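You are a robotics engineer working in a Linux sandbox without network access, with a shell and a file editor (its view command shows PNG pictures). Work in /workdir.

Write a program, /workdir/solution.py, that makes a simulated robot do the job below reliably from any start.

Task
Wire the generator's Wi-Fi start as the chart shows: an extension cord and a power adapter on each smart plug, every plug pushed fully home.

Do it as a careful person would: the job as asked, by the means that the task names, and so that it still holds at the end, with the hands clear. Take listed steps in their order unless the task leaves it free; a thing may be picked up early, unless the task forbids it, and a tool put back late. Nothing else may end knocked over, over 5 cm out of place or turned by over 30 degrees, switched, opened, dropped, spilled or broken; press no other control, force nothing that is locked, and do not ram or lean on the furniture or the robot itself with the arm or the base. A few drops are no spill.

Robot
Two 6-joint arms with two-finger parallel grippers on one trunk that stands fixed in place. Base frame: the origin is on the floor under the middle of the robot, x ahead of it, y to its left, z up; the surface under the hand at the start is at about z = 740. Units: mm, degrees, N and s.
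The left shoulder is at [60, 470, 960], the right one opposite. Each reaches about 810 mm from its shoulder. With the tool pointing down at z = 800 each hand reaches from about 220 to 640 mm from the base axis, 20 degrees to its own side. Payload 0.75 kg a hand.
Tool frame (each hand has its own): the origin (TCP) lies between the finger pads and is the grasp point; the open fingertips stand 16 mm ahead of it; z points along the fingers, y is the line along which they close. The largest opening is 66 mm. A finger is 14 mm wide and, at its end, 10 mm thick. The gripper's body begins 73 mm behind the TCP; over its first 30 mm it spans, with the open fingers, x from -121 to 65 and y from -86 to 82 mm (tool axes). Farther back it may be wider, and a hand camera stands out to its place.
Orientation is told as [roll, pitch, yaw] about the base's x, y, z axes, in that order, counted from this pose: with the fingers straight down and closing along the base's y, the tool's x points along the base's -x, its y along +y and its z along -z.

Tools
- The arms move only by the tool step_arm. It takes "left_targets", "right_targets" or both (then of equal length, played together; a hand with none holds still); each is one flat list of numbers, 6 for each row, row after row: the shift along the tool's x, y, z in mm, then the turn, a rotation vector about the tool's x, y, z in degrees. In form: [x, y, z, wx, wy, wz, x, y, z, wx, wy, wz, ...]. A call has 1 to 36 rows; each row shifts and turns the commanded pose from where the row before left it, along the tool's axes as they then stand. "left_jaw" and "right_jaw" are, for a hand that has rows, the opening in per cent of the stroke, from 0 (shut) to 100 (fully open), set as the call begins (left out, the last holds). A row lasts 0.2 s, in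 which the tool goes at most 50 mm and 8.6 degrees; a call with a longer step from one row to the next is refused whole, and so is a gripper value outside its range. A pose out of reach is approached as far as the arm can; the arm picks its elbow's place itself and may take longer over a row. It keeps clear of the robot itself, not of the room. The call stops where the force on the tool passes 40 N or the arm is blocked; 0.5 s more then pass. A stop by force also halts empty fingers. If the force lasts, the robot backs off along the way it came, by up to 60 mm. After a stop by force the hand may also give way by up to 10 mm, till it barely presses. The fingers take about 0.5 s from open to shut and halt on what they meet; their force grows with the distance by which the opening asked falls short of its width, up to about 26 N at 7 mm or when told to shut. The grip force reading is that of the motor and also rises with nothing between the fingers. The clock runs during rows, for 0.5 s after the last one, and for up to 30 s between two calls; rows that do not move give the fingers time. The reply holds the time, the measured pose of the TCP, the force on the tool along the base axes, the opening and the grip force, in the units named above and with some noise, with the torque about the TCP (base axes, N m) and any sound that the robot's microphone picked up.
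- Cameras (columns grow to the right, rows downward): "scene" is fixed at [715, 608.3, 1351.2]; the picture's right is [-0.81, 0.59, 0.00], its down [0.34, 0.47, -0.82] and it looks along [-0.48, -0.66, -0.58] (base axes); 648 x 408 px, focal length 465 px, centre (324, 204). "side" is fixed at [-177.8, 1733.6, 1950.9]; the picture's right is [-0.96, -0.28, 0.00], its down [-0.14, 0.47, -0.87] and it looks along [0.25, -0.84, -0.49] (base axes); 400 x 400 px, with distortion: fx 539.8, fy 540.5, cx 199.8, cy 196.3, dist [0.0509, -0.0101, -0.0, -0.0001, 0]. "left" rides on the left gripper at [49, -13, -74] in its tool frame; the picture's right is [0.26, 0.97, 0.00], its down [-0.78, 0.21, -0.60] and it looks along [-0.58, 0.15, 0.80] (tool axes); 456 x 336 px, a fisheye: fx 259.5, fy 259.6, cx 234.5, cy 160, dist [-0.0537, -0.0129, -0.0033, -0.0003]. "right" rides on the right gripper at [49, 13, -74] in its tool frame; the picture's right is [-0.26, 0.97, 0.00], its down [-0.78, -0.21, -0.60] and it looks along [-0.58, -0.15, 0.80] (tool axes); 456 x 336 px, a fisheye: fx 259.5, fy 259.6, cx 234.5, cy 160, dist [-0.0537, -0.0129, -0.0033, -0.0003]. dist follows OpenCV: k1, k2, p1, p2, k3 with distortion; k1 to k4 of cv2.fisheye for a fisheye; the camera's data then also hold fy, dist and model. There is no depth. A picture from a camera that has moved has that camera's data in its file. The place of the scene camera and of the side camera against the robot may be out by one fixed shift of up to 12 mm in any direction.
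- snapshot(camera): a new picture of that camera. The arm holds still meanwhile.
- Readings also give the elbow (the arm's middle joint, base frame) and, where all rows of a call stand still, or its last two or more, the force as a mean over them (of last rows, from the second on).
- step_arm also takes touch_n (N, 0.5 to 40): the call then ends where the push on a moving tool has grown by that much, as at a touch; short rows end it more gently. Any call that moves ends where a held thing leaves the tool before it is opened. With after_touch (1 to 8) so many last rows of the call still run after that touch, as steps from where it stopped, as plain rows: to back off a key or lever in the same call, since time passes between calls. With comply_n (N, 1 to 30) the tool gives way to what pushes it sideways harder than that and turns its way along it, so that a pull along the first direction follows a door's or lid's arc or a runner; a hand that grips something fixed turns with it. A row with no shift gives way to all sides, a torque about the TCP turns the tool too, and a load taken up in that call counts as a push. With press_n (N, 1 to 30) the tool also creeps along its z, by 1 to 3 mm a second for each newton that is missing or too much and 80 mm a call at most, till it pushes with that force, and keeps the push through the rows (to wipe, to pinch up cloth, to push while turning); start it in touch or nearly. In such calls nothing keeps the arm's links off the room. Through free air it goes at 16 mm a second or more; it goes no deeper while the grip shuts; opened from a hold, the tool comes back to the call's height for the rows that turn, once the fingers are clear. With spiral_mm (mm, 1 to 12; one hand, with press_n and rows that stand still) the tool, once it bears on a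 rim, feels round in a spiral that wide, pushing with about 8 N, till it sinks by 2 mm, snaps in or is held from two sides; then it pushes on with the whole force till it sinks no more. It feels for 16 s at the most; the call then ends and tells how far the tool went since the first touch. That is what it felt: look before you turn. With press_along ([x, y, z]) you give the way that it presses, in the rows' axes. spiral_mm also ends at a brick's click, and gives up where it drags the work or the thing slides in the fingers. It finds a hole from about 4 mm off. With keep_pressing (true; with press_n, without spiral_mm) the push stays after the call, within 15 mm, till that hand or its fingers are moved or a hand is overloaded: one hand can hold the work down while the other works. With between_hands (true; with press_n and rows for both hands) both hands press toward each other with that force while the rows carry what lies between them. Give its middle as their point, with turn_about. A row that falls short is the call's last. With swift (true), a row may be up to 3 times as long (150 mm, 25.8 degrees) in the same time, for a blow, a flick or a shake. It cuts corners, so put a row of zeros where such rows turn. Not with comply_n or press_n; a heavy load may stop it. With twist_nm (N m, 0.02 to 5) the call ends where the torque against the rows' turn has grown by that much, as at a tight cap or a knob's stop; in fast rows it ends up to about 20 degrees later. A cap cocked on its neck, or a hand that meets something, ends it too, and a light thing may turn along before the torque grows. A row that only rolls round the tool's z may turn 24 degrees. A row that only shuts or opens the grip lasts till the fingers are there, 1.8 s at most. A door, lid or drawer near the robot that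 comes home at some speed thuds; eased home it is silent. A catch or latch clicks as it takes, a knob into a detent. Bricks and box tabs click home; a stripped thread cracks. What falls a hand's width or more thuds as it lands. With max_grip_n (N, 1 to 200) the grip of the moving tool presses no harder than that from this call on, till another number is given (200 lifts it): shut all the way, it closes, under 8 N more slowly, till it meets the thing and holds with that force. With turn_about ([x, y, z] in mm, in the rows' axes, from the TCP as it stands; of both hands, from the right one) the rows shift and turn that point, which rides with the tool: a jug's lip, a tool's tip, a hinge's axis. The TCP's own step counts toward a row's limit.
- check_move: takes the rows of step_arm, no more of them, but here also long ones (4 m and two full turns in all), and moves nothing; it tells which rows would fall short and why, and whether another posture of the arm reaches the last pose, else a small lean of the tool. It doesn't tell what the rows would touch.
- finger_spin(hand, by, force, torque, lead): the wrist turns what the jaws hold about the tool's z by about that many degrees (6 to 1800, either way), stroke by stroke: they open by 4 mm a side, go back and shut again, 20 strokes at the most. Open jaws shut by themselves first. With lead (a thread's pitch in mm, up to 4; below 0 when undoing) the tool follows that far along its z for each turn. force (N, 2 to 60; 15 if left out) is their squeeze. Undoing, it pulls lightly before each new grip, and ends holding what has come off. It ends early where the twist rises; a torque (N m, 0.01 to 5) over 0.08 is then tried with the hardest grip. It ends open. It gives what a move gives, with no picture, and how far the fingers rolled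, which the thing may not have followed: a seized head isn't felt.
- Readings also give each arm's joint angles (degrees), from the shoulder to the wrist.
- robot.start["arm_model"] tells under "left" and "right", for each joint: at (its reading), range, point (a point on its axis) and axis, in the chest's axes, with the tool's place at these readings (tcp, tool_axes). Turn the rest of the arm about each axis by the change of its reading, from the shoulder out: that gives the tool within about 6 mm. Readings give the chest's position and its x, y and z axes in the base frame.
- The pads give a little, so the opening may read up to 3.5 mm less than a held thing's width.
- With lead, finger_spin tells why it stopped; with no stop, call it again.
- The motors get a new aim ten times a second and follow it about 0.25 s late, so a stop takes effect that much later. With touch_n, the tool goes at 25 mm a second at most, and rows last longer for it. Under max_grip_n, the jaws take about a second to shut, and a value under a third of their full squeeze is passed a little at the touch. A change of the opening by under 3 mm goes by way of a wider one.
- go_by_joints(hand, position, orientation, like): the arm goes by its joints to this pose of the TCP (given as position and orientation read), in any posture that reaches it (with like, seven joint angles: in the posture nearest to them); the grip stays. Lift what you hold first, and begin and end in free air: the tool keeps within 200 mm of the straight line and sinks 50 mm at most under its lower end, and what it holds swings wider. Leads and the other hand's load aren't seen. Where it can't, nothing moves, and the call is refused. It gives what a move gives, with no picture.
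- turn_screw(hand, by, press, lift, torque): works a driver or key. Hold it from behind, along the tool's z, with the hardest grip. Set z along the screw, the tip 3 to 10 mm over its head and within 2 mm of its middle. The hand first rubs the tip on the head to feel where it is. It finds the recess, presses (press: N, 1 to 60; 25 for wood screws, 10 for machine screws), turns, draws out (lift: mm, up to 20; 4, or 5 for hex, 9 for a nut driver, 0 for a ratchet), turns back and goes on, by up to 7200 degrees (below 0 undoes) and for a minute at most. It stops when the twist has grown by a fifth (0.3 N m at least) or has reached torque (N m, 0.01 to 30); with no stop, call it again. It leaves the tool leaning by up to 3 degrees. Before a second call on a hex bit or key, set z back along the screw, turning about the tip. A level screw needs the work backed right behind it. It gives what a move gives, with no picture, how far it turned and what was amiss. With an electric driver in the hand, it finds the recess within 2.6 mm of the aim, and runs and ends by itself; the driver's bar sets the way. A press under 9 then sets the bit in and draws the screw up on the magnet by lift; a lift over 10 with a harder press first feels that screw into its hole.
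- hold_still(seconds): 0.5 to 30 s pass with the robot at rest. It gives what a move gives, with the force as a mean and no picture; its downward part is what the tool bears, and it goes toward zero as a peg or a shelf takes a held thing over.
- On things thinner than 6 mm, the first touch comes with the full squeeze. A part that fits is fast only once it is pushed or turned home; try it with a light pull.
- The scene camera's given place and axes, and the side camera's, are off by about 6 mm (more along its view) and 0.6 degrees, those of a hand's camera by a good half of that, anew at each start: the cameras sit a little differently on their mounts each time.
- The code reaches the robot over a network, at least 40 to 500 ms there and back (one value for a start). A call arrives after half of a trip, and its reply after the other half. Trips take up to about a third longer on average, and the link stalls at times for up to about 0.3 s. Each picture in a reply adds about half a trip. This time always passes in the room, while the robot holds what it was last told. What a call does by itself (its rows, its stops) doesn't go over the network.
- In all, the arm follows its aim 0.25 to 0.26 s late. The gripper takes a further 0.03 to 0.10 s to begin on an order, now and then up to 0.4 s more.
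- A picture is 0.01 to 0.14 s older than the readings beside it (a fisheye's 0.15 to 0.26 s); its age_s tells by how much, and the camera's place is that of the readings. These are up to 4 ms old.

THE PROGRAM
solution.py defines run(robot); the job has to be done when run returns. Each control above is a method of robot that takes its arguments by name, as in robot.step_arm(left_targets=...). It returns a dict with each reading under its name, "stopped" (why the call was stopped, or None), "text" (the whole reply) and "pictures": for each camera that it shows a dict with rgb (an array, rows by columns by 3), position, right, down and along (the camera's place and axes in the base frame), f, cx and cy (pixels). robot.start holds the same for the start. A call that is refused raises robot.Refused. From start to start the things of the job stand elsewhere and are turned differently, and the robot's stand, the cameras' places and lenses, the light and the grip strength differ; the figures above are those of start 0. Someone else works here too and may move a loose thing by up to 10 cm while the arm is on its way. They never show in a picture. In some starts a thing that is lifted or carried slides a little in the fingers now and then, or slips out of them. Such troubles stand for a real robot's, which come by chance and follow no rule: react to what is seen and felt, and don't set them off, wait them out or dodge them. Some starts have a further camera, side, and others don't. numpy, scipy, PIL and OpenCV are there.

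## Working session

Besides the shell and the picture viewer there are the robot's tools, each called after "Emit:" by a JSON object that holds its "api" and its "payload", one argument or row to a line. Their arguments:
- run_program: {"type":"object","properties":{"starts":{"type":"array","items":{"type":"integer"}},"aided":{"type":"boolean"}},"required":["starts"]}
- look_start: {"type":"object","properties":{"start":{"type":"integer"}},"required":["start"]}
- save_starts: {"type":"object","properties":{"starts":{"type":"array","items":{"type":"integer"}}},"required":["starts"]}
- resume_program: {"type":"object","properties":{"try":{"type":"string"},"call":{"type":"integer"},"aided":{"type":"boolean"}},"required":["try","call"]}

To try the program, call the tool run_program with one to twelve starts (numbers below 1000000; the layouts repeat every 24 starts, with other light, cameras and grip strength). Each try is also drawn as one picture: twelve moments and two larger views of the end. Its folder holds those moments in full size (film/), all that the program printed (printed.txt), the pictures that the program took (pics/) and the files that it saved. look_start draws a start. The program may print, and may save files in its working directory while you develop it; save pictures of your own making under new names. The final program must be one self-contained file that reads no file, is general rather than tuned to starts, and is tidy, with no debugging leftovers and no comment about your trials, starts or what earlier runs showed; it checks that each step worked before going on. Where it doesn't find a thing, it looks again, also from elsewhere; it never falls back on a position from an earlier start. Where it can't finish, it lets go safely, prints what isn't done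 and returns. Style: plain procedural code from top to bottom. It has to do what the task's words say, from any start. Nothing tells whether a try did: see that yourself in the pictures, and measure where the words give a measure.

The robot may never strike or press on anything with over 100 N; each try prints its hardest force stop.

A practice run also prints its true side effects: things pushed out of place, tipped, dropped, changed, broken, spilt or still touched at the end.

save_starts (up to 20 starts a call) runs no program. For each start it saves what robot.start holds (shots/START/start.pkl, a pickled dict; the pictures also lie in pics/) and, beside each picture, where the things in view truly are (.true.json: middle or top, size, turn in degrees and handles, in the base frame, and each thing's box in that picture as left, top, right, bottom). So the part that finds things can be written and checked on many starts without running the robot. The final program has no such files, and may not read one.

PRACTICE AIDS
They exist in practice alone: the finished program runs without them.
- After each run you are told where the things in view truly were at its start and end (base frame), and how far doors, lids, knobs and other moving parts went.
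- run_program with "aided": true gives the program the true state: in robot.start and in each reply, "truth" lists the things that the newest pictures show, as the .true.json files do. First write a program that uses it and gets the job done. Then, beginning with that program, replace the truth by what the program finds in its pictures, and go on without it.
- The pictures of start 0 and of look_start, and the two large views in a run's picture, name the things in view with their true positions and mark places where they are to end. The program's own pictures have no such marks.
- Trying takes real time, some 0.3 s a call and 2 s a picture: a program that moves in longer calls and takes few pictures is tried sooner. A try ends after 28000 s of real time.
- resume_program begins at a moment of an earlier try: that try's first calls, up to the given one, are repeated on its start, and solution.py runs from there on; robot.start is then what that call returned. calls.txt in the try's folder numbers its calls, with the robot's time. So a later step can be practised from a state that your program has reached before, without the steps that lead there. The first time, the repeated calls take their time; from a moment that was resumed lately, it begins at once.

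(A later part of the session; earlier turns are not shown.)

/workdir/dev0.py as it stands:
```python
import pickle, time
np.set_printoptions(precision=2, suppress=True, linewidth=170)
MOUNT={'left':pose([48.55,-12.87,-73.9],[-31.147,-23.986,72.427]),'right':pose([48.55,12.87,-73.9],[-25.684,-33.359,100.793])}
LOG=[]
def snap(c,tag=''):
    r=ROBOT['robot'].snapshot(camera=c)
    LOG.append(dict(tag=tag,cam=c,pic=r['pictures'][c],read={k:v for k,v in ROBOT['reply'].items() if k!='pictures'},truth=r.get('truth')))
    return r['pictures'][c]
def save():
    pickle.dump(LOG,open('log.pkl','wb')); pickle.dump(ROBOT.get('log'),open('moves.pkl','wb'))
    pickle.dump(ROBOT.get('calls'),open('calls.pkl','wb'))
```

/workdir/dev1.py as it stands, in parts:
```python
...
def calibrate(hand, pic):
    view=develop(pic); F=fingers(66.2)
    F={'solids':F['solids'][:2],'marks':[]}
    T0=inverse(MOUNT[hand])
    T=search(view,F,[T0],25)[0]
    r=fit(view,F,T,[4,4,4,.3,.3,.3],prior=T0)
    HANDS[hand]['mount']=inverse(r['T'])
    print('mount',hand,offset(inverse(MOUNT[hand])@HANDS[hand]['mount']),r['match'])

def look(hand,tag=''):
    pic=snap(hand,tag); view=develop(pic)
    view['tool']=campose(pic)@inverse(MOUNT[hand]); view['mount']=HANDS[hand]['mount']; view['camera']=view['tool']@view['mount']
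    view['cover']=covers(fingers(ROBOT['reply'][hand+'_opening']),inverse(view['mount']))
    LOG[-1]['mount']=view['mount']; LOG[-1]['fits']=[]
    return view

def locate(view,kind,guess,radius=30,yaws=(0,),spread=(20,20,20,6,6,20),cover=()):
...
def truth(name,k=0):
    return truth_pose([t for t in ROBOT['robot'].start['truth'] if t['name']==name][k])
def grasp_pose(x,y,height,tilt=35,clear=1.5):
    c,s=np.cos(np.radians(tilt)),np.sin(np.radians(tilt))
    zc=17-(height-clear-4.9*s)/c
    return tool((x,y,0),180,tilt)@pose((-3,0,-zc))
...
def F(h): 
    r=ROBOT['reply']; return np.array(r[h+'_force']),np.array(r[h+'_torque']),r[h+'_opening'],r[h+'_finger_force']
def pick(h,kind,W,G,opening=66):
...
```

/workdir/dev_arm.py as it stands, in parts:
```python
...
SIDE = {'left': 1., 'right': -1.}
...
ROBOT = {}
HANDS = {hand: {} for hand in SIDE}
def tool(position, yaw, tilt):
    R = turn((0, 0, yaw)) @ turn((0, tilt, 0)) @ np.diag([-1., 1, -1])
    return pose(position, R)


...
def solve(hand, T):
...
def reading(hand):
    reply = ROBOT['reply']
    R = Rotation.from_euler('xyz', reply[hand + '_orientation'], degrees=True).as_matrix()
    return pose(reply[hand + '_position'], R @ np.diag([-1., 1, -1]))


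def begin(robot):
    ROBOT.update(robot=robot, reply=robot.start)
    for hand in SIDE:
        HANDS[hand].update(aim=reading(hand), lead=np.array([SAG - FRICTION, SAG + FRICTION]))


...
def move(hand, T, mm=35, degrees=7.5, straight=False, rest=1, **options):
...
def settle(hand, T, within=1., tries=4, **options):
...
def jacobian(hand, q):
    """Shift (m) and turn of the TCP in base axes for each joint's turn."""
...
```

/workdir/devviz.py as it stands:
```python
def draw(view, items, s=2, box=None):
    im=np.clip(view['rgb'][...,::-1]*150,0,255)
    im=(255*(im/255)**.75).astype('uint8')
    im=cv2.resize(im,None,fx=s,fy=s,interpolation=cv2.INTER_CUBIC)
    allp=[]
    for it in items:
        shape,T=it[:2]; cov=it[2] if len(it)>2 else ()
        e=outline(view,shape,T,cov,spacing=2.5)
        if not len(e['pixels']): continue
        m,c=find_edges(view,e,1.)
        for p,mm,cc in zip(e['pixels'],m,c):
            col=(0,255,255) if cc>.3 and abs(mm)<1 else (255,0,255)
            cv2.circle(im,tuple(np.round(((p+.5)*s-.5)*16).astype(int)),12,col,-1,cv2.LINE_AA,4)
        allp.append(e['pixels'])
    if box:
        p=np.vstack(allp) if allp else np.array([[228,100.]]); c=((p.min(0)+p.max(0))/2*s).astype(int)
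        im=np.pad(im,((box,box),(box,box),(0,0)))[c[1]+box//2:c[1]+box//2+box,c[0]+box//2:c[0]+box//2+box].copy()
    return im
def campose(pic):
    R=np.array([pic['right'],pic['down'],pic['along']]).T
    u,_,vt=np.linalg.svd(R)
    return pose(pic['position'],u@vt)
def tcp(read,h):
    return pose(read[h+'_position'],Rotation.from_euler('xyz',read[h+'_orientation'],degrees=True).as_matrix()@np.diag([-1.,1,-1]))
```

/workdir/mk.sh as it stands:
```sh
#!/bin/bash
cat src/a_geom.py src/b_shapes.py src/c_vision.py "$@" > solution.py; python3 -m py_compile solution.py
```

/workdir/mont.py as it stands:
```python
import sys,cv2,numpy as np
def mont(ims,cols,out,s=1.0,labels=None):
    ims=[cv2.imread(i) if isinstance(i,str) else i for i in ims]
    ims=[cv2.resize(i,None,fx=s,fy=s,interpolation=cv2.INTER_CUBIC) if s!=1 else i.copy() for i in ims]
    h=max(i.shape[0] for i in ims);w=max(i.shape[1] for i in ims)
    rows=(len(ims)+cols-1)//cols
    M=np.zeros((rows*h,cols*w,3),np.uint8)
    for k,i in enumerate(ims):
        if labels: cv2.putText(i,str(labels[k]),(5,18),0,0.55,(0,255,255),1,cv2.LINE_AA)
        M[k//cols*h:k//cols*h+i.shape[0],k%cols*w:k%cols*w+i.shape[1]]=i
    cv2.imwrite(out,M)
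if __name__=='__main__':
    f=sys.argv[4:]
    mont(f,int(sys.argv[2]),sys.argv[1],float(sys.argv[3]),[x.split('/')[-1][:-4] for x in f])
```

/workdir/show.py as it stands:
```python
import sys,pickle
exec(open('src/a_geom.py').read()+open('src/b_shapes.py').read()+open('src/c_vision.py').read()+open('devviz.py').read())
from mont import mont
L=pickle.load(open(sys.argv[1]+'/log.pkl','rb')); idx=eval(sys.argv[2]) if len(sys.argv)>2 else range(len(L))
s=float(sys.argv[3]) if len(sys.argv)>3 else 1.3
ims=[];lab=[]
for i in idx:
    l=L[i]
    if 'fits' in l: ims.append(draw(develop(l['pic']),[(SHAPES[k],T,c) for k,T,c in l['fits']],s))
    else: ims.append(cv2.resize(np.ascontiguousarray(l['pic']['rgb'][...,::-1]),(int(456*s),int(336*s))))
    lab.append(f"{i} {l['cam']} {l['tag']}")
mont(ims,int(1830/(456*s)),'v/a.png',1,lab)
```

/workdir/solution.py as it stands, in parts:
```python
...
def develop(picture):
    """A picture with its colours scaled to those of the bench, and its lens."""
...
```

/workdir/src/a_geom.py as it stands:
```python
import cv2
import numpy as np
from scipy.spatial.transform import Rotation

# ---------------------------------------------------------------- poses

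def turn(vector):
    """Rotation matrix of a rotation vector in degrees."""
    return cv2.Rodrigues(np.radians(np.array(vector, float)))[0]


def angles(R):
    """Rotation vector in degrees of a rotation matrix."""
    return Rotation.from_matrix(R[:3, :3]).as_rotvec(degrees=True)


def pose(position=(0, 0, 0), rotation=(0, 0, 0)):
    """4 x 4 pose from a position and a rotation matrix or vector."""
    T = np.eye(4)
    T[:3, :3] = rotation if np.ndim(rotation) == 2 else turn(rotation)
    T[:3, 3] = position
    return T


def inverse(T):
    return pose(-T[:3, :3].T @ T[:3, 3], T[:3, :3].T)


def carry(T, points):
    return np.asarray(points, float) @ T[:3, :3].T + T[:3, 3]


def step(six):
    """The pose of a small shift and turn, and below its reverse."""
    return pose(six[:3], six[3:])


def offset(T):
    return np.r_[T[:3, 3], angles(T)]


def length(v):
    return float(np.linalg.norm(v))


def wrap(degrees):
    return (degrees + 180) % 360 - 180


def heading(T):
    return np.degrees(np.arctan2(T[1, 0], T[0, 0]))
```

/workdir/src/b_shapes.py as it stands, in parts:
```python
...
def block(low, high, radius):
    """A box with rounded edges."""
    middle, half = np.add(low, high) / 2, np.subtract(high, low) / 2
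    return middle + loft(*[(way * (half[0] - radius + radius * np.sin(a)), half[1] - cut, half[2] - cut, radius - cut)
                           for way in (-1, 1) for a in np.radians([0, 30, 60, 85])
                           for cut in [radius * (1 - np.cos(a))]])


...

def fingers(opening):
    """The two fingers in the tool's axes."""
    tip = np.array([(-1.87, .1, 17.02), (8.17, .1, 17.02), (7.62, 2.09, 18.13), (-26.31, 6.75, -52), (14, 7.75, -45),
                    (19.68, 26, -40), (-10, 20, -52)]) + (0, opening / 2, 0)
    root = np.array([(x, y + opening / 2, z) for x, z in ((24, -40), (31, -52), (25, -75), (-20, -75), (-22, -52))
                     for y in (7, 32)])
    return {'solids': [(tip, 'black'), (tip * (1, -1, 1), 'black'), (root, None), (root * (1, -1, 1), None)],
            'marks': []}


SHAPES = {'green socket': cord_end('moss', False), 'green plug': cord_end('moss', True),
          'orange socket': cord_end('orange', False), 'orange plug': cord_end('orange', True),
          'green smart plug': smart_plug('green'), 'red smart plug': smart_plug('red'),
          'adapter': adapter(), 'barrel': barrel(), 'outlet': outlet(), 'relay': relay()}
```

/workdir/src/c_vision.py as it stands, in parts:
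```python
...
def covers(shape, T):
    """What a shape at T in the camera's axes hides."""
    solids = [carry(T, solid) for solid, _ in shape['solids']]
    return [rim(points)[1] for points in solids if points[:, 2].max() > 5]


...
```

Emit:
{"api": "resume_program", "payload": {
  "try": "010_start0",
  "call": 36
}}

```text
start 0: the program ran to its end; ended at 108 s after 36 calls; force stops 0; side effects: rig orange cord plug is still touched; picture: runs/012_start0/film.png
truly, at the start (base frame, mm): short orange extension cord middle [344.0, 224.0, 749.0]; short orange cord socket middle [392.0, 80.0, 750.0], turned -149.0 degrees; short orange cord plug middle [452.0, 105.0, 751.0], turned -149.0 degrees; short green extension cord middle [305.0, 222.0, 748.0]; short green cord socket middle [265.0, 74.0, 750.0], turned 175.0 degrees; short green cord plug middle [314.0, 63.0, 753.0], turned 172.0 degrees; adapter lead middle [453.0, -323.0, 743.0]; power adapter middle [432.0, -165.0, 755.0], turned 17.0 degrees; barrel plug middle [493.0, -144.0, 746.0], turned 17.0 degrees; adapter lead middle [246.0, -427.0, 742.0]; power adapter middle [286.0, -256.0, 755.0], turned -24.0 degrees; barrel plug middle [345.0, -279.0, 746.0], turned -24.0 degrees; green taped smart plug middle [419.0, -11.0, 755.0], turned 168.0 degrees; red taped smart plug middle [520.0, -49.0, 755.0], turned -172.0 degrees; wiring chart middle [710.0, -22.0, 873.0], turned -95.0 degrees
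truly, at the end (base frame, mm): short orange extension cord middle [527.0, 302.0, 786.0]; short orange cord socket middle [448.0, 143.0, 752.0], turned 165.0 degrees; short orange cord plug middle [549.0, 233.0, 799.0], turned 91.0 degrees; short green extension cord middle [502.0, 307.0, 754.0]; short green cord socket middle [392.0, 202.0, 751.0], turned 139.0 degrees; short green cord plug middle [410.0, 181.0, 753.0], turned 136.0 degrees; adapter lead middle [453.0, -323.0, 743.0]; power adapter middle [432.0, -165.0, 755.0], turned 17.0 degrees; barrel plug middle [493.0, -144.0, 746.0], turned 17.0 degrees; adapter lead middle [246.0, -427.0, 742.0]; power adapter middle [286.0, -256.0, 755.0], turned -24.0 degrees; barrel plug middle [345.0, -279.0, 746.0], turned -24.0 degrees; green taped smart plug middle [419.0, -11.0, 755.0], turned 168.0 degrees; red taped smart plug middle [520.0, -49.0, 755.0], turned -172.0 degrees; wiring chart middle [710.0, -22.0, 873.0], turned -95.0 degrees
0 K 156.56271362888342 zero at -0.03770160181404466 res 0.14417155801747455 range 0.8426719310673152
1 K 338.13629695856184 zero at -0.02314502823389641 res 0.45018267020785274 range 0.6396196821580697
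2 K 403.9140646516212 zero at 0.09935369496323053 res 0.18789659655509913 range 0.43330474620536824
3 K 65.76625053778406 zero at 0.07571016080969342 res 0.26597692206974455 range 0.6059160031480324
4 K 133.86755819466117 zero at 0.024267947009729635 res 0.26777803562980185 range 0.48969499005409856
5 K 13.694382129843868 zero at 0.04107866577750631 res 0.2622152614582385 range 0.8192488877556818
[[-145.1    -1.07   -6.63    9.13  -32.66   -1.48   -0.13]
 [ -69.43 -131.15 -128.46  -48.06  178.23    3.41   -0.07]
 [  30.05   -6.94 -210.79  103.58   45.91  -21.45    0.28]
 [   6.88   -0.46   38.94  -31.49   -2.33   -4.87   -0.03]
 [ -22.47   32.44   29.47   11.64  -66.64   -3.56   -0.01]
 [  -1.11    1.01   -6.08   -4.23   -1.37  -12.06    0.02]]
```

```bash
cd /workdir; cat > an4.py <<'EOF'
exec(open('src/a_geom.py').read()+open('dev_arm.py').read())
import pickle
from scipy.optimize import least_squares
np.set_printoptions(precision=2,suppress=True,linewidth=170)
D=pickle.load(open('runs/012_start0/D.pkl','rb'))
for d in D[::2]: print(d[0],d[1])
q=np.array([-36.6,38.4,19.7,121.3,35.3,-148.7]);J=jacobian('left',q)
print(np.linalg.svd(J)[1])
def res(p):
    K=p[:6];lam=p[6];L=np.r_[1,1,1,[p[7]]*3]
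    Js=J*L[:,None]
    M=J.T@(L[:,None]*np.linalg.solve(Js@Js.T+lam**2*np.eye(6),Js))
    e=(-(np.radians(D[:,0]-p[8:14])*K)@M.T-D[:,1])
    C=(M*np.radians([.15,.15,.15,.25,.2,.25])*p0[:6]);C=C@C.T+np.diag([.3,.3,.3,.1,.1,.05])**2
    return np.linalg.solve(np.linalg.cholesky(C),e.T).ravel()
p0=np.r_[150,300,300,60,130,13,.03,1,np.zeros(6)]
r=least_squares(res,p0);print(r.x,r.fun.std())
EOF
python3 an4.py
```

```text
[ 1.17 -0.01 -0.04 -0.29  0.05  0.54] [-3.9  -1.51  2.16 -0.15 -0.66 -0.02]
[-1.18  0.06  0.03  0.48  0.02 -0.18] [ 3.05  0.86  0.43 -0.46  0.66 -0.04]
[2.3  0.15 0.   0.   0.6  0.15] [-5.97 -1.21  2.11  0.14 -1.49 -0.06]
[ 0.18  1.41 -0.    0.14 -0.52 -0.07] [ 0.07 -4.84  0.63 -0.19  1.29  0.11]
[ 0.22 -0.42  0.    0.23 -0.62 -0.03] [-0.58 -1.76  0.12 -0.01  0.47  0.02]
[ 0.15  2.18 -0.02 -0.1  -0.56  0.28] [-0.36 -6.9  -1.2   0.18  1.76  0.06]
[-0.02 -0.06  0.84 -0.85 -0.25  0.74] [-0.6  -3.37 -3.97  0.73  0.75 -0.17]
[ 0.    0.   -0.27 -0.17  0.07  0.14] [-0.36  0.47  0.83 -0.05 -0.16  0.06]
[ 0.    0.02  1.43 -0.68 -0.17  0.55] [-0.36 -3.27 -6.78  1.36  0.85 -0.16]
[-0.09 -0.01 -0.15  1.32  0.22 -0.38] [-0.1   0.03  3.67 -0.89 -0.15 -0.04]
[ 0.24 -0.03  0.17 -0.33 -0.16 -0.11] [-0.19  1.05 -2.23  0.61 -0.28  0.01]
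[-0.32 -0.07 -0.55  1.01  0.01  0.6 ] [ 1.11  0.    5.14 -1.39  0.16 -0.05]
[ 0.31 -0.27 -0.05  0.33  0.85  0.47] [-1.7   3.34  1.98 -0.28 -1.56 -0.1 ]
[ 0.09 -0.05  0.02  0.5  -0.34 -0.45] [-0.04 -2.58 -0.57  0.09  0.78  0.  ]
[ 0.44 -0.35 -0.06  0.39  1.4   0.27] [-1.7   4.41  1.69 -0.17 -1.96 -0.15]
[-0.04  0.08  0.01  0.3   0.46  0.97] [-0.08  1.62  1.03 -0.32 -0.51 -0.17]
[-0.1   0.01  0.03  0.34  0.27 -1.29] [ 0.05 -0.97  1.82 -0.22  0.27  0.3 ]
[0.1  0.01 0.06 0.25 0.22 2.06] [-0.72  0.57 -0.96 -0.01 -0.38 -0.41]
[1.79 1.54 1.07 0.28 0.22 0.12]
[ 152.28  171.21  329.75   52.52   93.66   12.15    0.02 3283.86   -0.04   -0.1     0.11    0.06    0.03    0.04] 1.323039360016393
```

```bash
cd /workdir; python3 - <<'EOF'
s=open('dev1.py').read()
s=s.replace("""    F={'solids':F['solids'][:2],'marks':[]}
""","""    F={'solids':F['solids'][:2],'marks':[]}
    cov=covers({'solids':[(block((-30,-60,-60),(30,60,-22),1),None)]},inverse(MOUNT[hand]))
""").replace("[T0],25)[0]","[T0],25,cov)[0]").replace("[4,4,4,.3,.3,.3],prior=T0)","[4,4,4,.3,.3,.3],cov,prior=T0)")
s+='''
def both(kinds,I,tag=''):
    """joint fit of two held parts in both cameras; returns the right part in the left part's axes"""
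    V={h:look(h,tag) for h in SIDE}; out={}
    for k,h in enumerate(SIDE):
        o='right' if h=='left' else 'left'; v=V[h]; LOG.append(LOG.pop(-2))
        r=locate(v,kinds[h],v['tool']@I[h],6,spread=(3,3,3,5,5,5)); I[h]=r['in']; out[h]=[r]
    for k,h in enumerate(SIDE):
        o='right' if h=='left' else 'left'; v=V[h]; LOG.append(LOG.pop(-2))
        cov=covers(SHAPES[kinds[h]],out[h][0]['T'])+covers(fingers(ROBOT['reply'][o+'_opening']),inverse(v['camera'])@V[o]['tool'])
        out[h].append(locate(v,kinds[o],V[o]['tool']@I[o],30,spread=(8,8,8,5,5,5),cover=cov))
    a=inverse(out['left'][0]['T'])@out['left'][1]['T']; b=inverse(out['right'][1]['T'])@out['right'][0]['T']
    f=pose(rotation=(0,0,180))
    print(tag,'L',offset(a@f),'R',offset(b@f),'read',offset(inverse(V['left']['tool']@I['left'])@V['right']['tool']@I['right']@f),[round(r['match'],2) for h in SIDE for r in out[h]])
    return a,b
'''
open('dev1.py','w').write(s)
EOF
cat > e9.py <<'EOF'
def run(robot):
    begin(robot); ROBOT['loud']=1
    for h in SIDE: calibrate(h,robot.start['pictures'][h])
    move('left',tool((330,300,950),90,20))
    K={'left':'orange socket','right':'green smart plug'}; I={}
    I['right']=pick('right',K['right'],truth('green taped smart plug'),grasp_pose(-21,5.1,15.5),66.2)
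    M=pose((400,0,810),(0,0,-90)); f=pose(rotation=(0,0,180))
    move('right',M@pose((130,0,0))@f@inverse(I['right']))
    I['left']=pick('left',K['left'],truth('short orange cord socket'),grasp_pose(-14,0,10.5),45)
    ROBOT['loud']=0
    settle('left',M@inverse(I['left']))
    for g in (60,40,25):
        settle('right',reading('left')@I['left']@pose((g,0,0))@f@inverse(I['right']),1,2)
        both(K,I,'g%d'%g)
    snap('scene'); save(); pickle.dump((HANDS,I),open('state.pkl','wb'))
EOF
./mk.sh dev_arm.py dev0.py dev1.py e9.py
```

```text
(no output)
```

Emit:
{"api": "run_program", "payload": {
  "starts": [0],
  "aided": true
}}

```text
start 0: the program crashed; ended at 0 s after 0 calls; force stops 0; side effects: none; picture: runs/013_start0/film.png
truly, at the start (base frame, mm): short orange extension cord middle [344.0, 224.0, 749.0]; short orange cord socket middle [392.0, 80.0, 750.0], turned -149.0 degrees; short orange cord plug middle [452.0, 105.0, 751.0], turned -149.0 degrees; short green extension cord middle [305.0, 222.0, 748.0]; short green cord socket middle [265.0, 74.0, 750.0], turned 175.0 degrees; short green cord plug middle [314.0, 63.0, 753.0], turned 172.0 degrees; adapter lead middle [453.0, -323.0, 743.0]; power adapter middle [432.0, -165.0, 755.0], turned 17.0 degrees; barrel plug middle [493.0, -144.0, 746.0], turned 17.0 degrees; adapter lead middle [246.0, -427.0, 742.0]; power adapter middle [286.0, -256.0, 755.0], turned -24.0 degrees; barrel plug middle [345.0, -279.0, 746.0], turned -24.0 degrees; green taped smart plug middle [419.0, -11.0, 755.0], turned 168.0 degrees; red taped smart plug middle [520.0, -49.0, 755.0], turned -172.0 degrees; wiring chart middle [710.0, -22.0, 873.0], turned -95.0 degrees
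truly, at the end (base frame, mm): short orange extension cord middle [344.0, 224.0, 749.0]; short orange cord socket middle [392.0, 80.0, 750.0], turned -149.0 degrees; short orange cord plug middle [452.0, 105.0, 751.0], turned -149.0 degrees; short green extension cord middle [305.0, 222.0, 748.0]; short green cord socket middle [265.0, 74.0, 750.0], turned 175.0 degrees; short green cord plug middle [314.0, 63.0, 753.0], turned 172.0 degrees; adapter lead middle [453.0, -323.0, 743.0]; power adapter middle [432.0, -165.0, 755.0], turned 17.0 degrees; barrel plug middle [493.0, -144.0, 746.0], turned 17.0 degrees; adapter lead middle [246.0, -427.0, 742.0]; power adapter middle [286.0, -256.0, 755.0], turned -24.0 degrees; barrel plug middle [345.0, -279.0, 746.0], turned -24.0 degrees; green taped smart plug middle [419.0, -11.0, 755.0], turned 168.0 degrees; red taped smart plug middle [520.0, -49.0, 755.0], turned -172.0 degrees; wiring chart middle [710.0, -22.0, 873.0], turned -95.0 degrees
Traceback (most recent call last):
  File "solution.py", line 584, in run
    for h in SIDE: calibrate(h,robot.start['pictures'][h])
                   ~~~~~~~~~^^^^^^^^^^^^^^^^^^^^^^^^^^^^^^
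  File "solution.py", line 515, in calibrate
    T=search(view,F,[T0],25,cov)[0]
      ~~~~~~~~~~~~~~~~~~~~~~~~~~^^^
IndexError: list index out of range
```

```bash
cd /workdir; cat > an5.py <<'EOF'
import numpy as np
from scipy.spatial import ConvexHull
V=np.array([(-1.87, .1, 17.02), (8.17, .1, 17.02), (7.62, 2.09, 18.13), (-26.31, 6.75, -52), (14, 7.75, -45),(19.68, 26, -40), (-10, 20, -52)])
P=np.array([a+(b-a)*(a[2]+22)/(a[2]-b[2]) for a in V[:3] for b in V[3:]])
print(P[ConvexHull(P[:,:2]).vertices].round(2))
EOF
python3 an5.py
```

```text
[[ 16.05  17.82 -22.  ]
 [ 15.95  18.6  -22.  ]
 [ 12.88  17.82 -22.  ]
 [ -6.47  11.35 -22.  ]
 [-15.69   3.86 -22.  ]
 [-11.32   3.86 -22.  ]
 [ 11.84   4.91 -22.  ]]
```

```bash
cd /workdir; python3 - <<'EOF'
s=open('src/b_shapes.py').read()
a=s.index("def fingers(");b=s.index("SHAPES = {")
s=s[:a]+'''def fingers(opening):
    """The two fingers in the tool's axes. Only their tips are matched; the rest just hides things."""
    tip = [(-1.87, .1, 17.02), (8.17, .1, 17.02), (7.62, 2.09, 18.13)]
    waist = [(16, 18.3, -22), (-6.5, 11.35, -22), (-15.7, 3.85, -22), (11.85, 4.9, -22)]
    base = [(-26.3, 6.75, -52), (14, 7.75, -45), (19.7, 26, -40), (-10, 20, -52)]
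    root = [(x, y, z) for x, z in ((24, -40), (31, -52), (25, -75), (-20, -75), (-22, -52)) for y in (7, 32)]
    return {'solids': [(np.add(points, (0, opening / 2, 0)) * (1, side, 1), mix) for side in (1, -1)
                       for points, mix in ((tip + waist, 'black'), (waist + base, None), (root, None))], 'marks': []}


'''+s[b:]
open('src/b_shapes.py','w').write(s)
s=open('dev1.py').read()
a=s.index("    F={'solids'");b=s.index("    T0=inverse(MOUNT")
s=s[:a]+"    cov=()\n"+s[b:]
open('dev1.py','w').write(s)
EOF
./mk.sh dev_arm.py dev0.py dev1.py e9.py; cat > t1.py <<'EOF'
exec(open('solution.py').read()+open('devviz.py').read())
from mont import mont
ims=[]
for i in range(0,12):
    d=pickle.load(open(f'shots/{i}/start.pkl','rb'))
    for h in SIDE:
        calibrate(h,d['pictures'][h]); ims.append(draw(develop(d['pictures'][h]),[(fingers(66.2),inverse(HANDS[h]['mount']))],1)[60:260])
L=pickle.load(open('runs/006_start0/log.pkl','rb'))
for l in L[::5]:
    if l['read'][l['cam']+'_opening']>66: calibrate(l['cam'],l['pic'])
mont(ims,4,'v/a.png')
EOF
python3 t1.py
```

```text
mount left [ 0.47  0.61  1.42 -0.14  0.01 -0.1 ] 0.9720356263188002
mount right [-3.11  1.86  5.18 -0.02  0.15  0.06] 0.989338641083628
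mount left [ 4.17 -0.99  0.22 -0.12  0.15  0.06] 0.9859895317290296
mount right [ 1.74 -2.88  5.72  0.18  0.1   0.03] 0.98669026675811
mount left [-2.81 -0.81  3.82 -0.01  0.11 -0.04] 0.9708262311583111
mount right [ 3.41  0.34  3.36  0.2  -0.02  0.08] 0.9676560630857385
mount left [-0.11  1.02  5.57 -0.01  0.08 -0.22] 0.9514790350433614
mount right [ 4.22 -1.46 -2.37  0.11 -0.01 -0.06] 0.9894997249031051
mount left [ 5.15  3.91 -4.66  0.09  0.13  0.4 ] 0.9316441979936442
mount right [-3.26  1.36  4.83 -0.01 -0.03  0.21] 0.9613842134208721
mount left [-0.65 -3.22 -2.42  0.1   0.06 -0.14] 0.9479194944717132
mount right [-3.42 -4.15  1.18  0.27 -0.04  0.57] 0.9741382361228752
mount left [ 4.69 -0.51 -0.37  0.15  0.17 -0.31] 0.9441533853175526
mount right [-2.16  0.    0.17  0.07  0.08  0.19] 0.9872518508043101
mount left [ 2.43 -2.36 -7.45  0.09  0.16 -0.25] 0.985425949234925
mount right [-0.59  1.93  5.21 -0.15  0.05 -0.07] 0.9040554574736347
mount left [-1.17  3.76 -6.12 -0.08  0.16 -0.03] 0.9870932361869735
mount right [ 1.05  1.53 -2.06  0.2  -0.02 -0.22] 0.9373708820187642
mount left [ 0.17 -2.63 -6.13  0.09  0.11  0.16] 0.9878349371884061
mount right [ 0.99  1.29  1.67 -0.07  0.17  0.28] 0.9752375681426512
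mount left [ 1.02  1.31  0.79  0.06  0.08 -0.08] 0.9558989232538466
mount right [-2.96 -0.26 -4.4   0.08  0.06 -0.28] 0.9814851521290439
mount left [ 0.57 -2.16 -1.11 -0.05  0.09  0.13] 0.9841603053567419
mount right [-0.34  0.84  2.62  0.04 -0.15  0.31] 0.9305801230123231
mount right [-3.01  1.85  5.14 -0.02  0.11  0.08] 0.9925227680061656
mount right [-3.07  1.83  5.16 -0.02  0.14  0.07] 0.9675157912920892
mount right [-3.    1.85  5.14 -0.02  0.11  0.09] 0.9797416629717567
mount right [-3.04  1.85  5.18 -0.01  0.11  0.06] 0.9774118582610091
mount right [-3.06  1.88  5.17  0.01  0.13  0.07] 0.9743708264322671
mount right [-3.06  1.84  5.13 -0.04  0.12  0.06] 0.9424563270106449
mount right [-3.    1.89  5.13  0.01  0.1   0.08] 0.9117122491619807
mount right [-3.05  1.88  5.16  0.    0.12  0.05] 0.9419761793073326
mount left [ 0.5   0.59  1.35 -0.18 -0.01 -0.08] 0.9721221188916268
mount left [ 0.39  0.57  1.4  -0.17  0.05 -0.1 ] 0.9564238818228452
```

View /workdir/v/a.png

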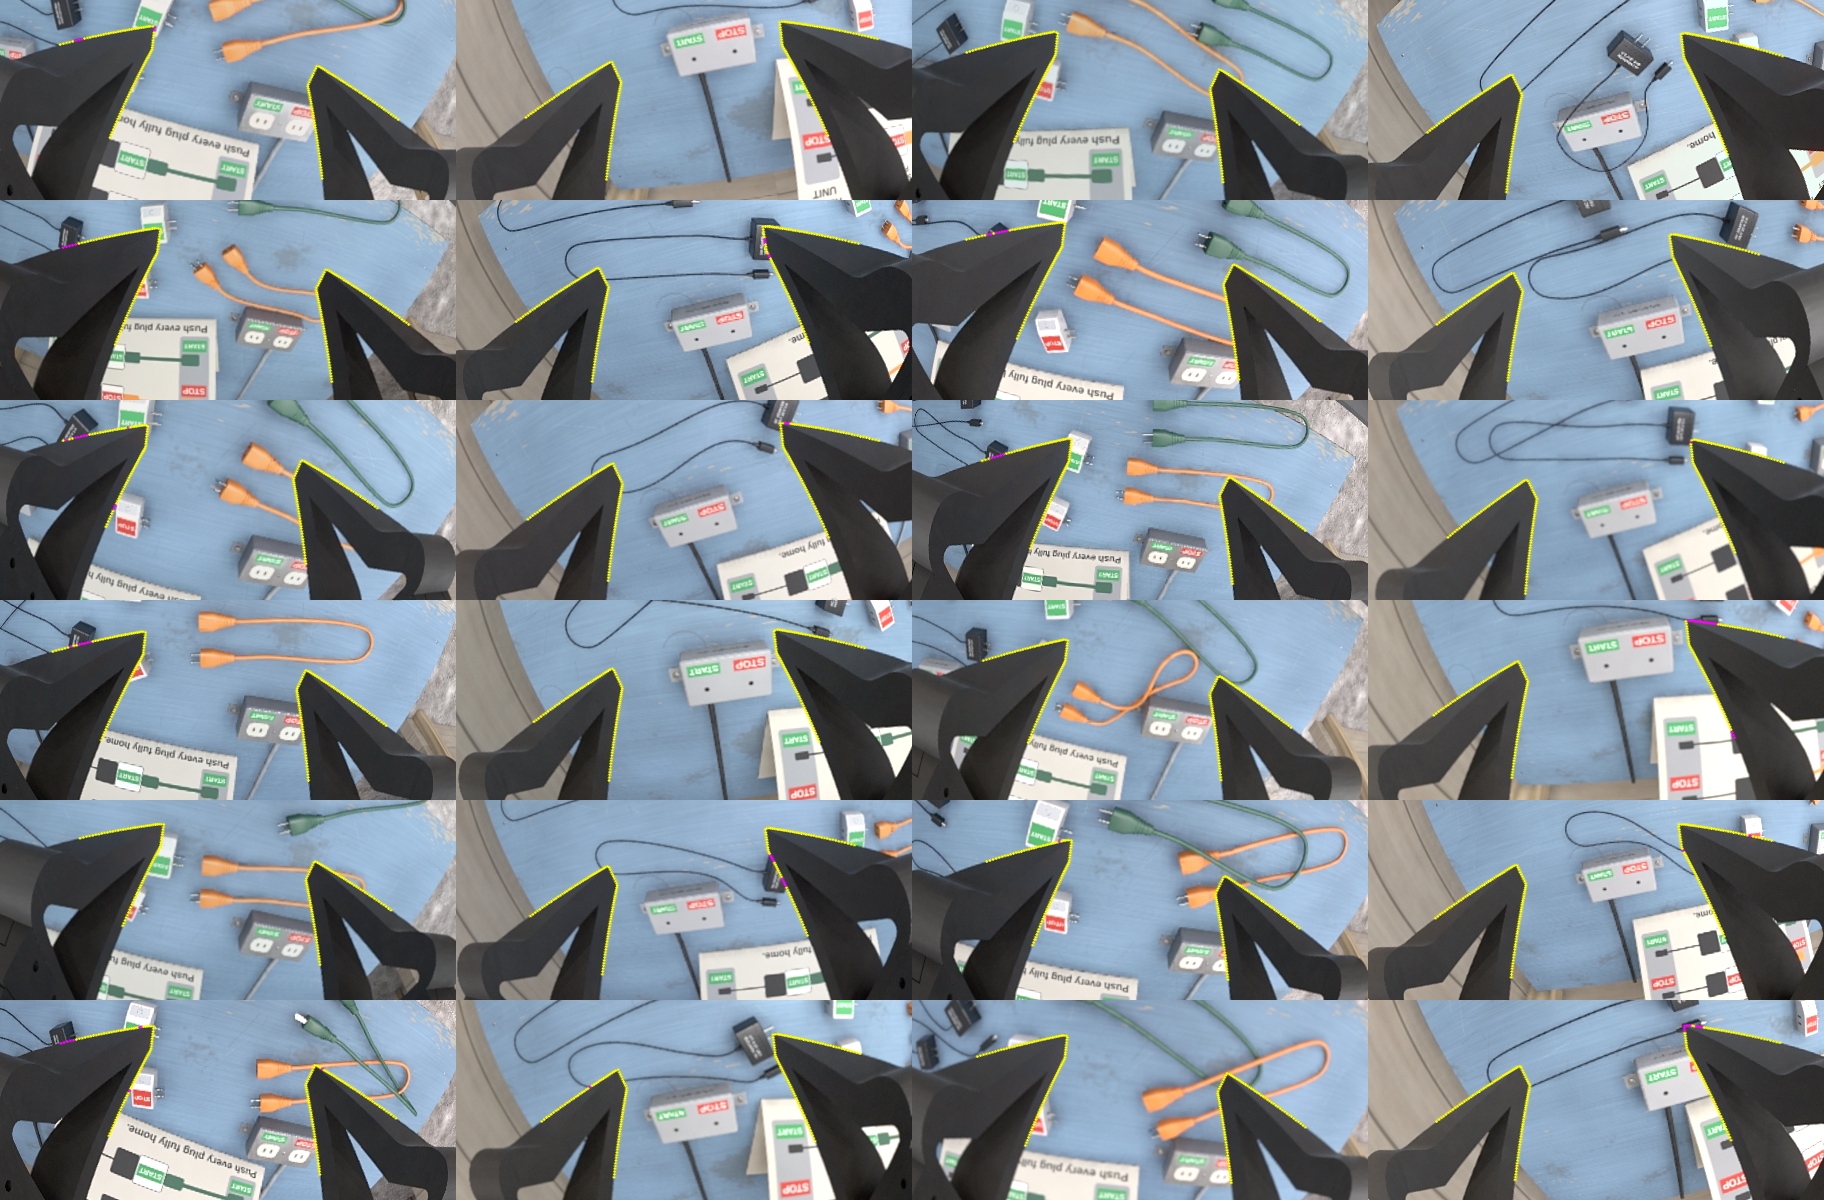

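Emit:
{"api": "run_program", "payload": {
  "starts": [0],
  "aided": true
}}

```text
start 0: the program ran to its end; ended at 51 s after 49 calls; force stops 0; side effects: rig orange cord socket is still touched; rig start is still touched; picture: runs/014_start0/film.png
truly, at the start (base frame, mm): short orange extension cord middle [344.0, 224.0, 749.0]; short orange cord socket middle [392.0, 80.0, 750.0], turned -149.0 degrees; short orange cord plug middle [452.0, 105.0, 751.0], turned -149.0 degrees; short green extension cord middle [305.0, 222.0, 748.0]; short green cord socket middle [265.0, 74.0, 750.0], turned 175.0 degrees; short green cord plug middle [314.0, 63.0, 753.0], turned 172.0 degrees; adapter lead middle [453.0, -323.0, 743.0]; power adapter middle [432.0, -165.0, 755.0], turned 17.0 degrees; barrel plug middle [493.0, -144.0, 746.0], turned 17.0 degrees; adapter lead middle [246.0, -427.0, 742.0]; power adapter middle [286.0, -256.0, 755.0], turned -24.0 degrees; barrel plug middle [345.0, -279.0, 746.0], turned -24.0 degrees; green taped smart plug middle [419.0, -11.0, 755.0], turned 168.0 degrees; red taped smart plug middle [520.0, -49.0, 755.0], turned -172.0 degrees; wiring chart middle [710.0, -22.0, 873.0], turned -95.0 degrees
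truly, at the end (base frame, mm): short orange extension cord middle [417.0, 173.0, 767.0]; short orange cord socket middle [398.0, 26.0, 809.0], turned 180.0 degrees; short orange cord plug middle [485.0, 24.0, 753.0], turned -166.0 degrees; short green extension cord middle [377.0, 184.0, 760.0]; short green cord socket middle [268.0, 70.0, 750.0], turned 146.0 degrees; short green cord plug middle [335.0, 35.0, 780.0], turned 153.0 degrees; adapter lead middle [453.0, -323.0, 743.0]; power adapter middle [432.0, -165.0, 755.0], turned 17.0 degrees; barrel plug middle [493.0, -144.0, 746.0], turned 17.0 degrees; adapter lead middle [246.0, -427.0, 742.0]; power adapter middle [286.0, -256.0, 755.0], turned -24.0 degrees; barrel plug middle [345.0, -279.0, 746.0], turned -24.0 degrees; green taped smart plug middle [388.0, -35.0, 804.0], turned -178.0 degrees; red taped smart plug middle [520.0, -49.0, 755.0], turned -172.0 degrees; wiring chart middle [710.0, -22.0, 873.0], turned -95.0 degrees
mount left [ 0.47  0.61  1.42 -0.14  0.01 -0.1 ] 0.9720356263188002
mount right [-3.11  1.86  5.18 -0.02  0.15  0.06] 0.989338641083628
  fit green smart plug m 0.98 sh 1.00 d [ 2.17 -4.48  5.41  0.32 -1.8  -2.52]
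  fit green smart plug m 0.98 sh 1.00 d [-2.21 -1.42 -0.53 -0.52  0.19 -0.15]
  fit green smart plug m 0.97 sh 0.91 d [-1.12 -0.14 -1.25 -0.13  0.08 -0.09]
at [ 1.26  1.44 -1.38 -0.25  0.07  0.26] (array([-3.3, -2.8,  8.4]), array([ 0.01, -0.04, -0.11]), 66.1, 0.1)
  fit green smart plug m 0.95 sh 0.88 d [-0.09 -0.24  0.62  0.03  0.62 -0.04]
shut (array([-2.5, -4.5,  6.9]), array([-0.02, -0.03, -0.12]), 61.1, 26.0)
up (array([ 1.9,  1.7, -2.5]), array([ 0.04, -0.07, -0.08]), 61.1, 25.9)
  fit green smart plug m 0.93 sh 0.83 d [-0.59  0.17 -1.16 -0.27 -0.23 -0.07]
  fit orange socket m 0.96 sh 1.00 d [ 1.27  1.39 -2.07  2.42 -1.24  0.65]
  fit orange socket m 0.91 sh 1.00 d [-0.43  0.89  0.85  0.92 -0.85  0.33]
  fit orange socket m 0.90 sh 1.00 d [ 0.32  0.5   0.65 -0.54 -0.33  0.29]
at [ 1.42 -0.98 -2.94  0.16 -0.21  0.08] (array([-6.2,  9. , 12.2]), array([-0.05,  0.34, -0.22]), 44.6, 0.0)
  fit orange socket m 0.88 sh 1.00 d [ 0.15 -0.12  0.04 -2.36  0.35 -0.67]
shut (array([-3.7,  5.7, 10.8]), array([ 0.09,  0.17, -0.03]), 25.9, 26.1)
up (array([ 0.3, -1.5, -3. ]), array([-0.12, -0.12,  0.06]), 25.9, 26.1)
  fit orange socket m 0.82 sh 0.74 d [-0.66 -0.31 -1.66 -0.99  0.13 -0.93]
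g60 L [57.94 -3.33  0.64  0.69  0.33  0.53] R [59.8  -0.6   0.69  0.27 -0.33 -0.04] read [59.8  -0.6   0.69  0.27 -0.33 -0.04] [np.float64(0.82), np.float64(0.93), np.float64(0.93), 0]
g40 L [38.65 -2.84 -3.33 -0.51 -2.01  2.72] R [39.52  1.57  0.97  0.1   0.17 -0.09] read [39.52  1.57  0.97  0.1   0.17 -0.09] [np.float64(0.82), np.float64(0.96), np.float64(0.93), 0]
g25 L [24.41 -4.03 -4.05 -1.23 -2.79  2.73] R [23.82 -5.03 -6.69 -1.19 -2.21  2.16] read [24.45 -0.61  0.17 -0.51  0.08 -0.14] [np.float64(0.82), np.float64(0.93), np.float64(0.93), np.float64(0.97)]
```

```bash
cd /workdir; python3 show.py runs/014_start0 "[2,3,4,10,11,12,14,15,16]"; tail -5 runs/014_start0/calls.txt
```

```text
45 49.3 s step_arm
46 50.5 s step_arm
47 50.5 s snapshot
48 50.6 s snapshot
49 51.0 s snapshot
```

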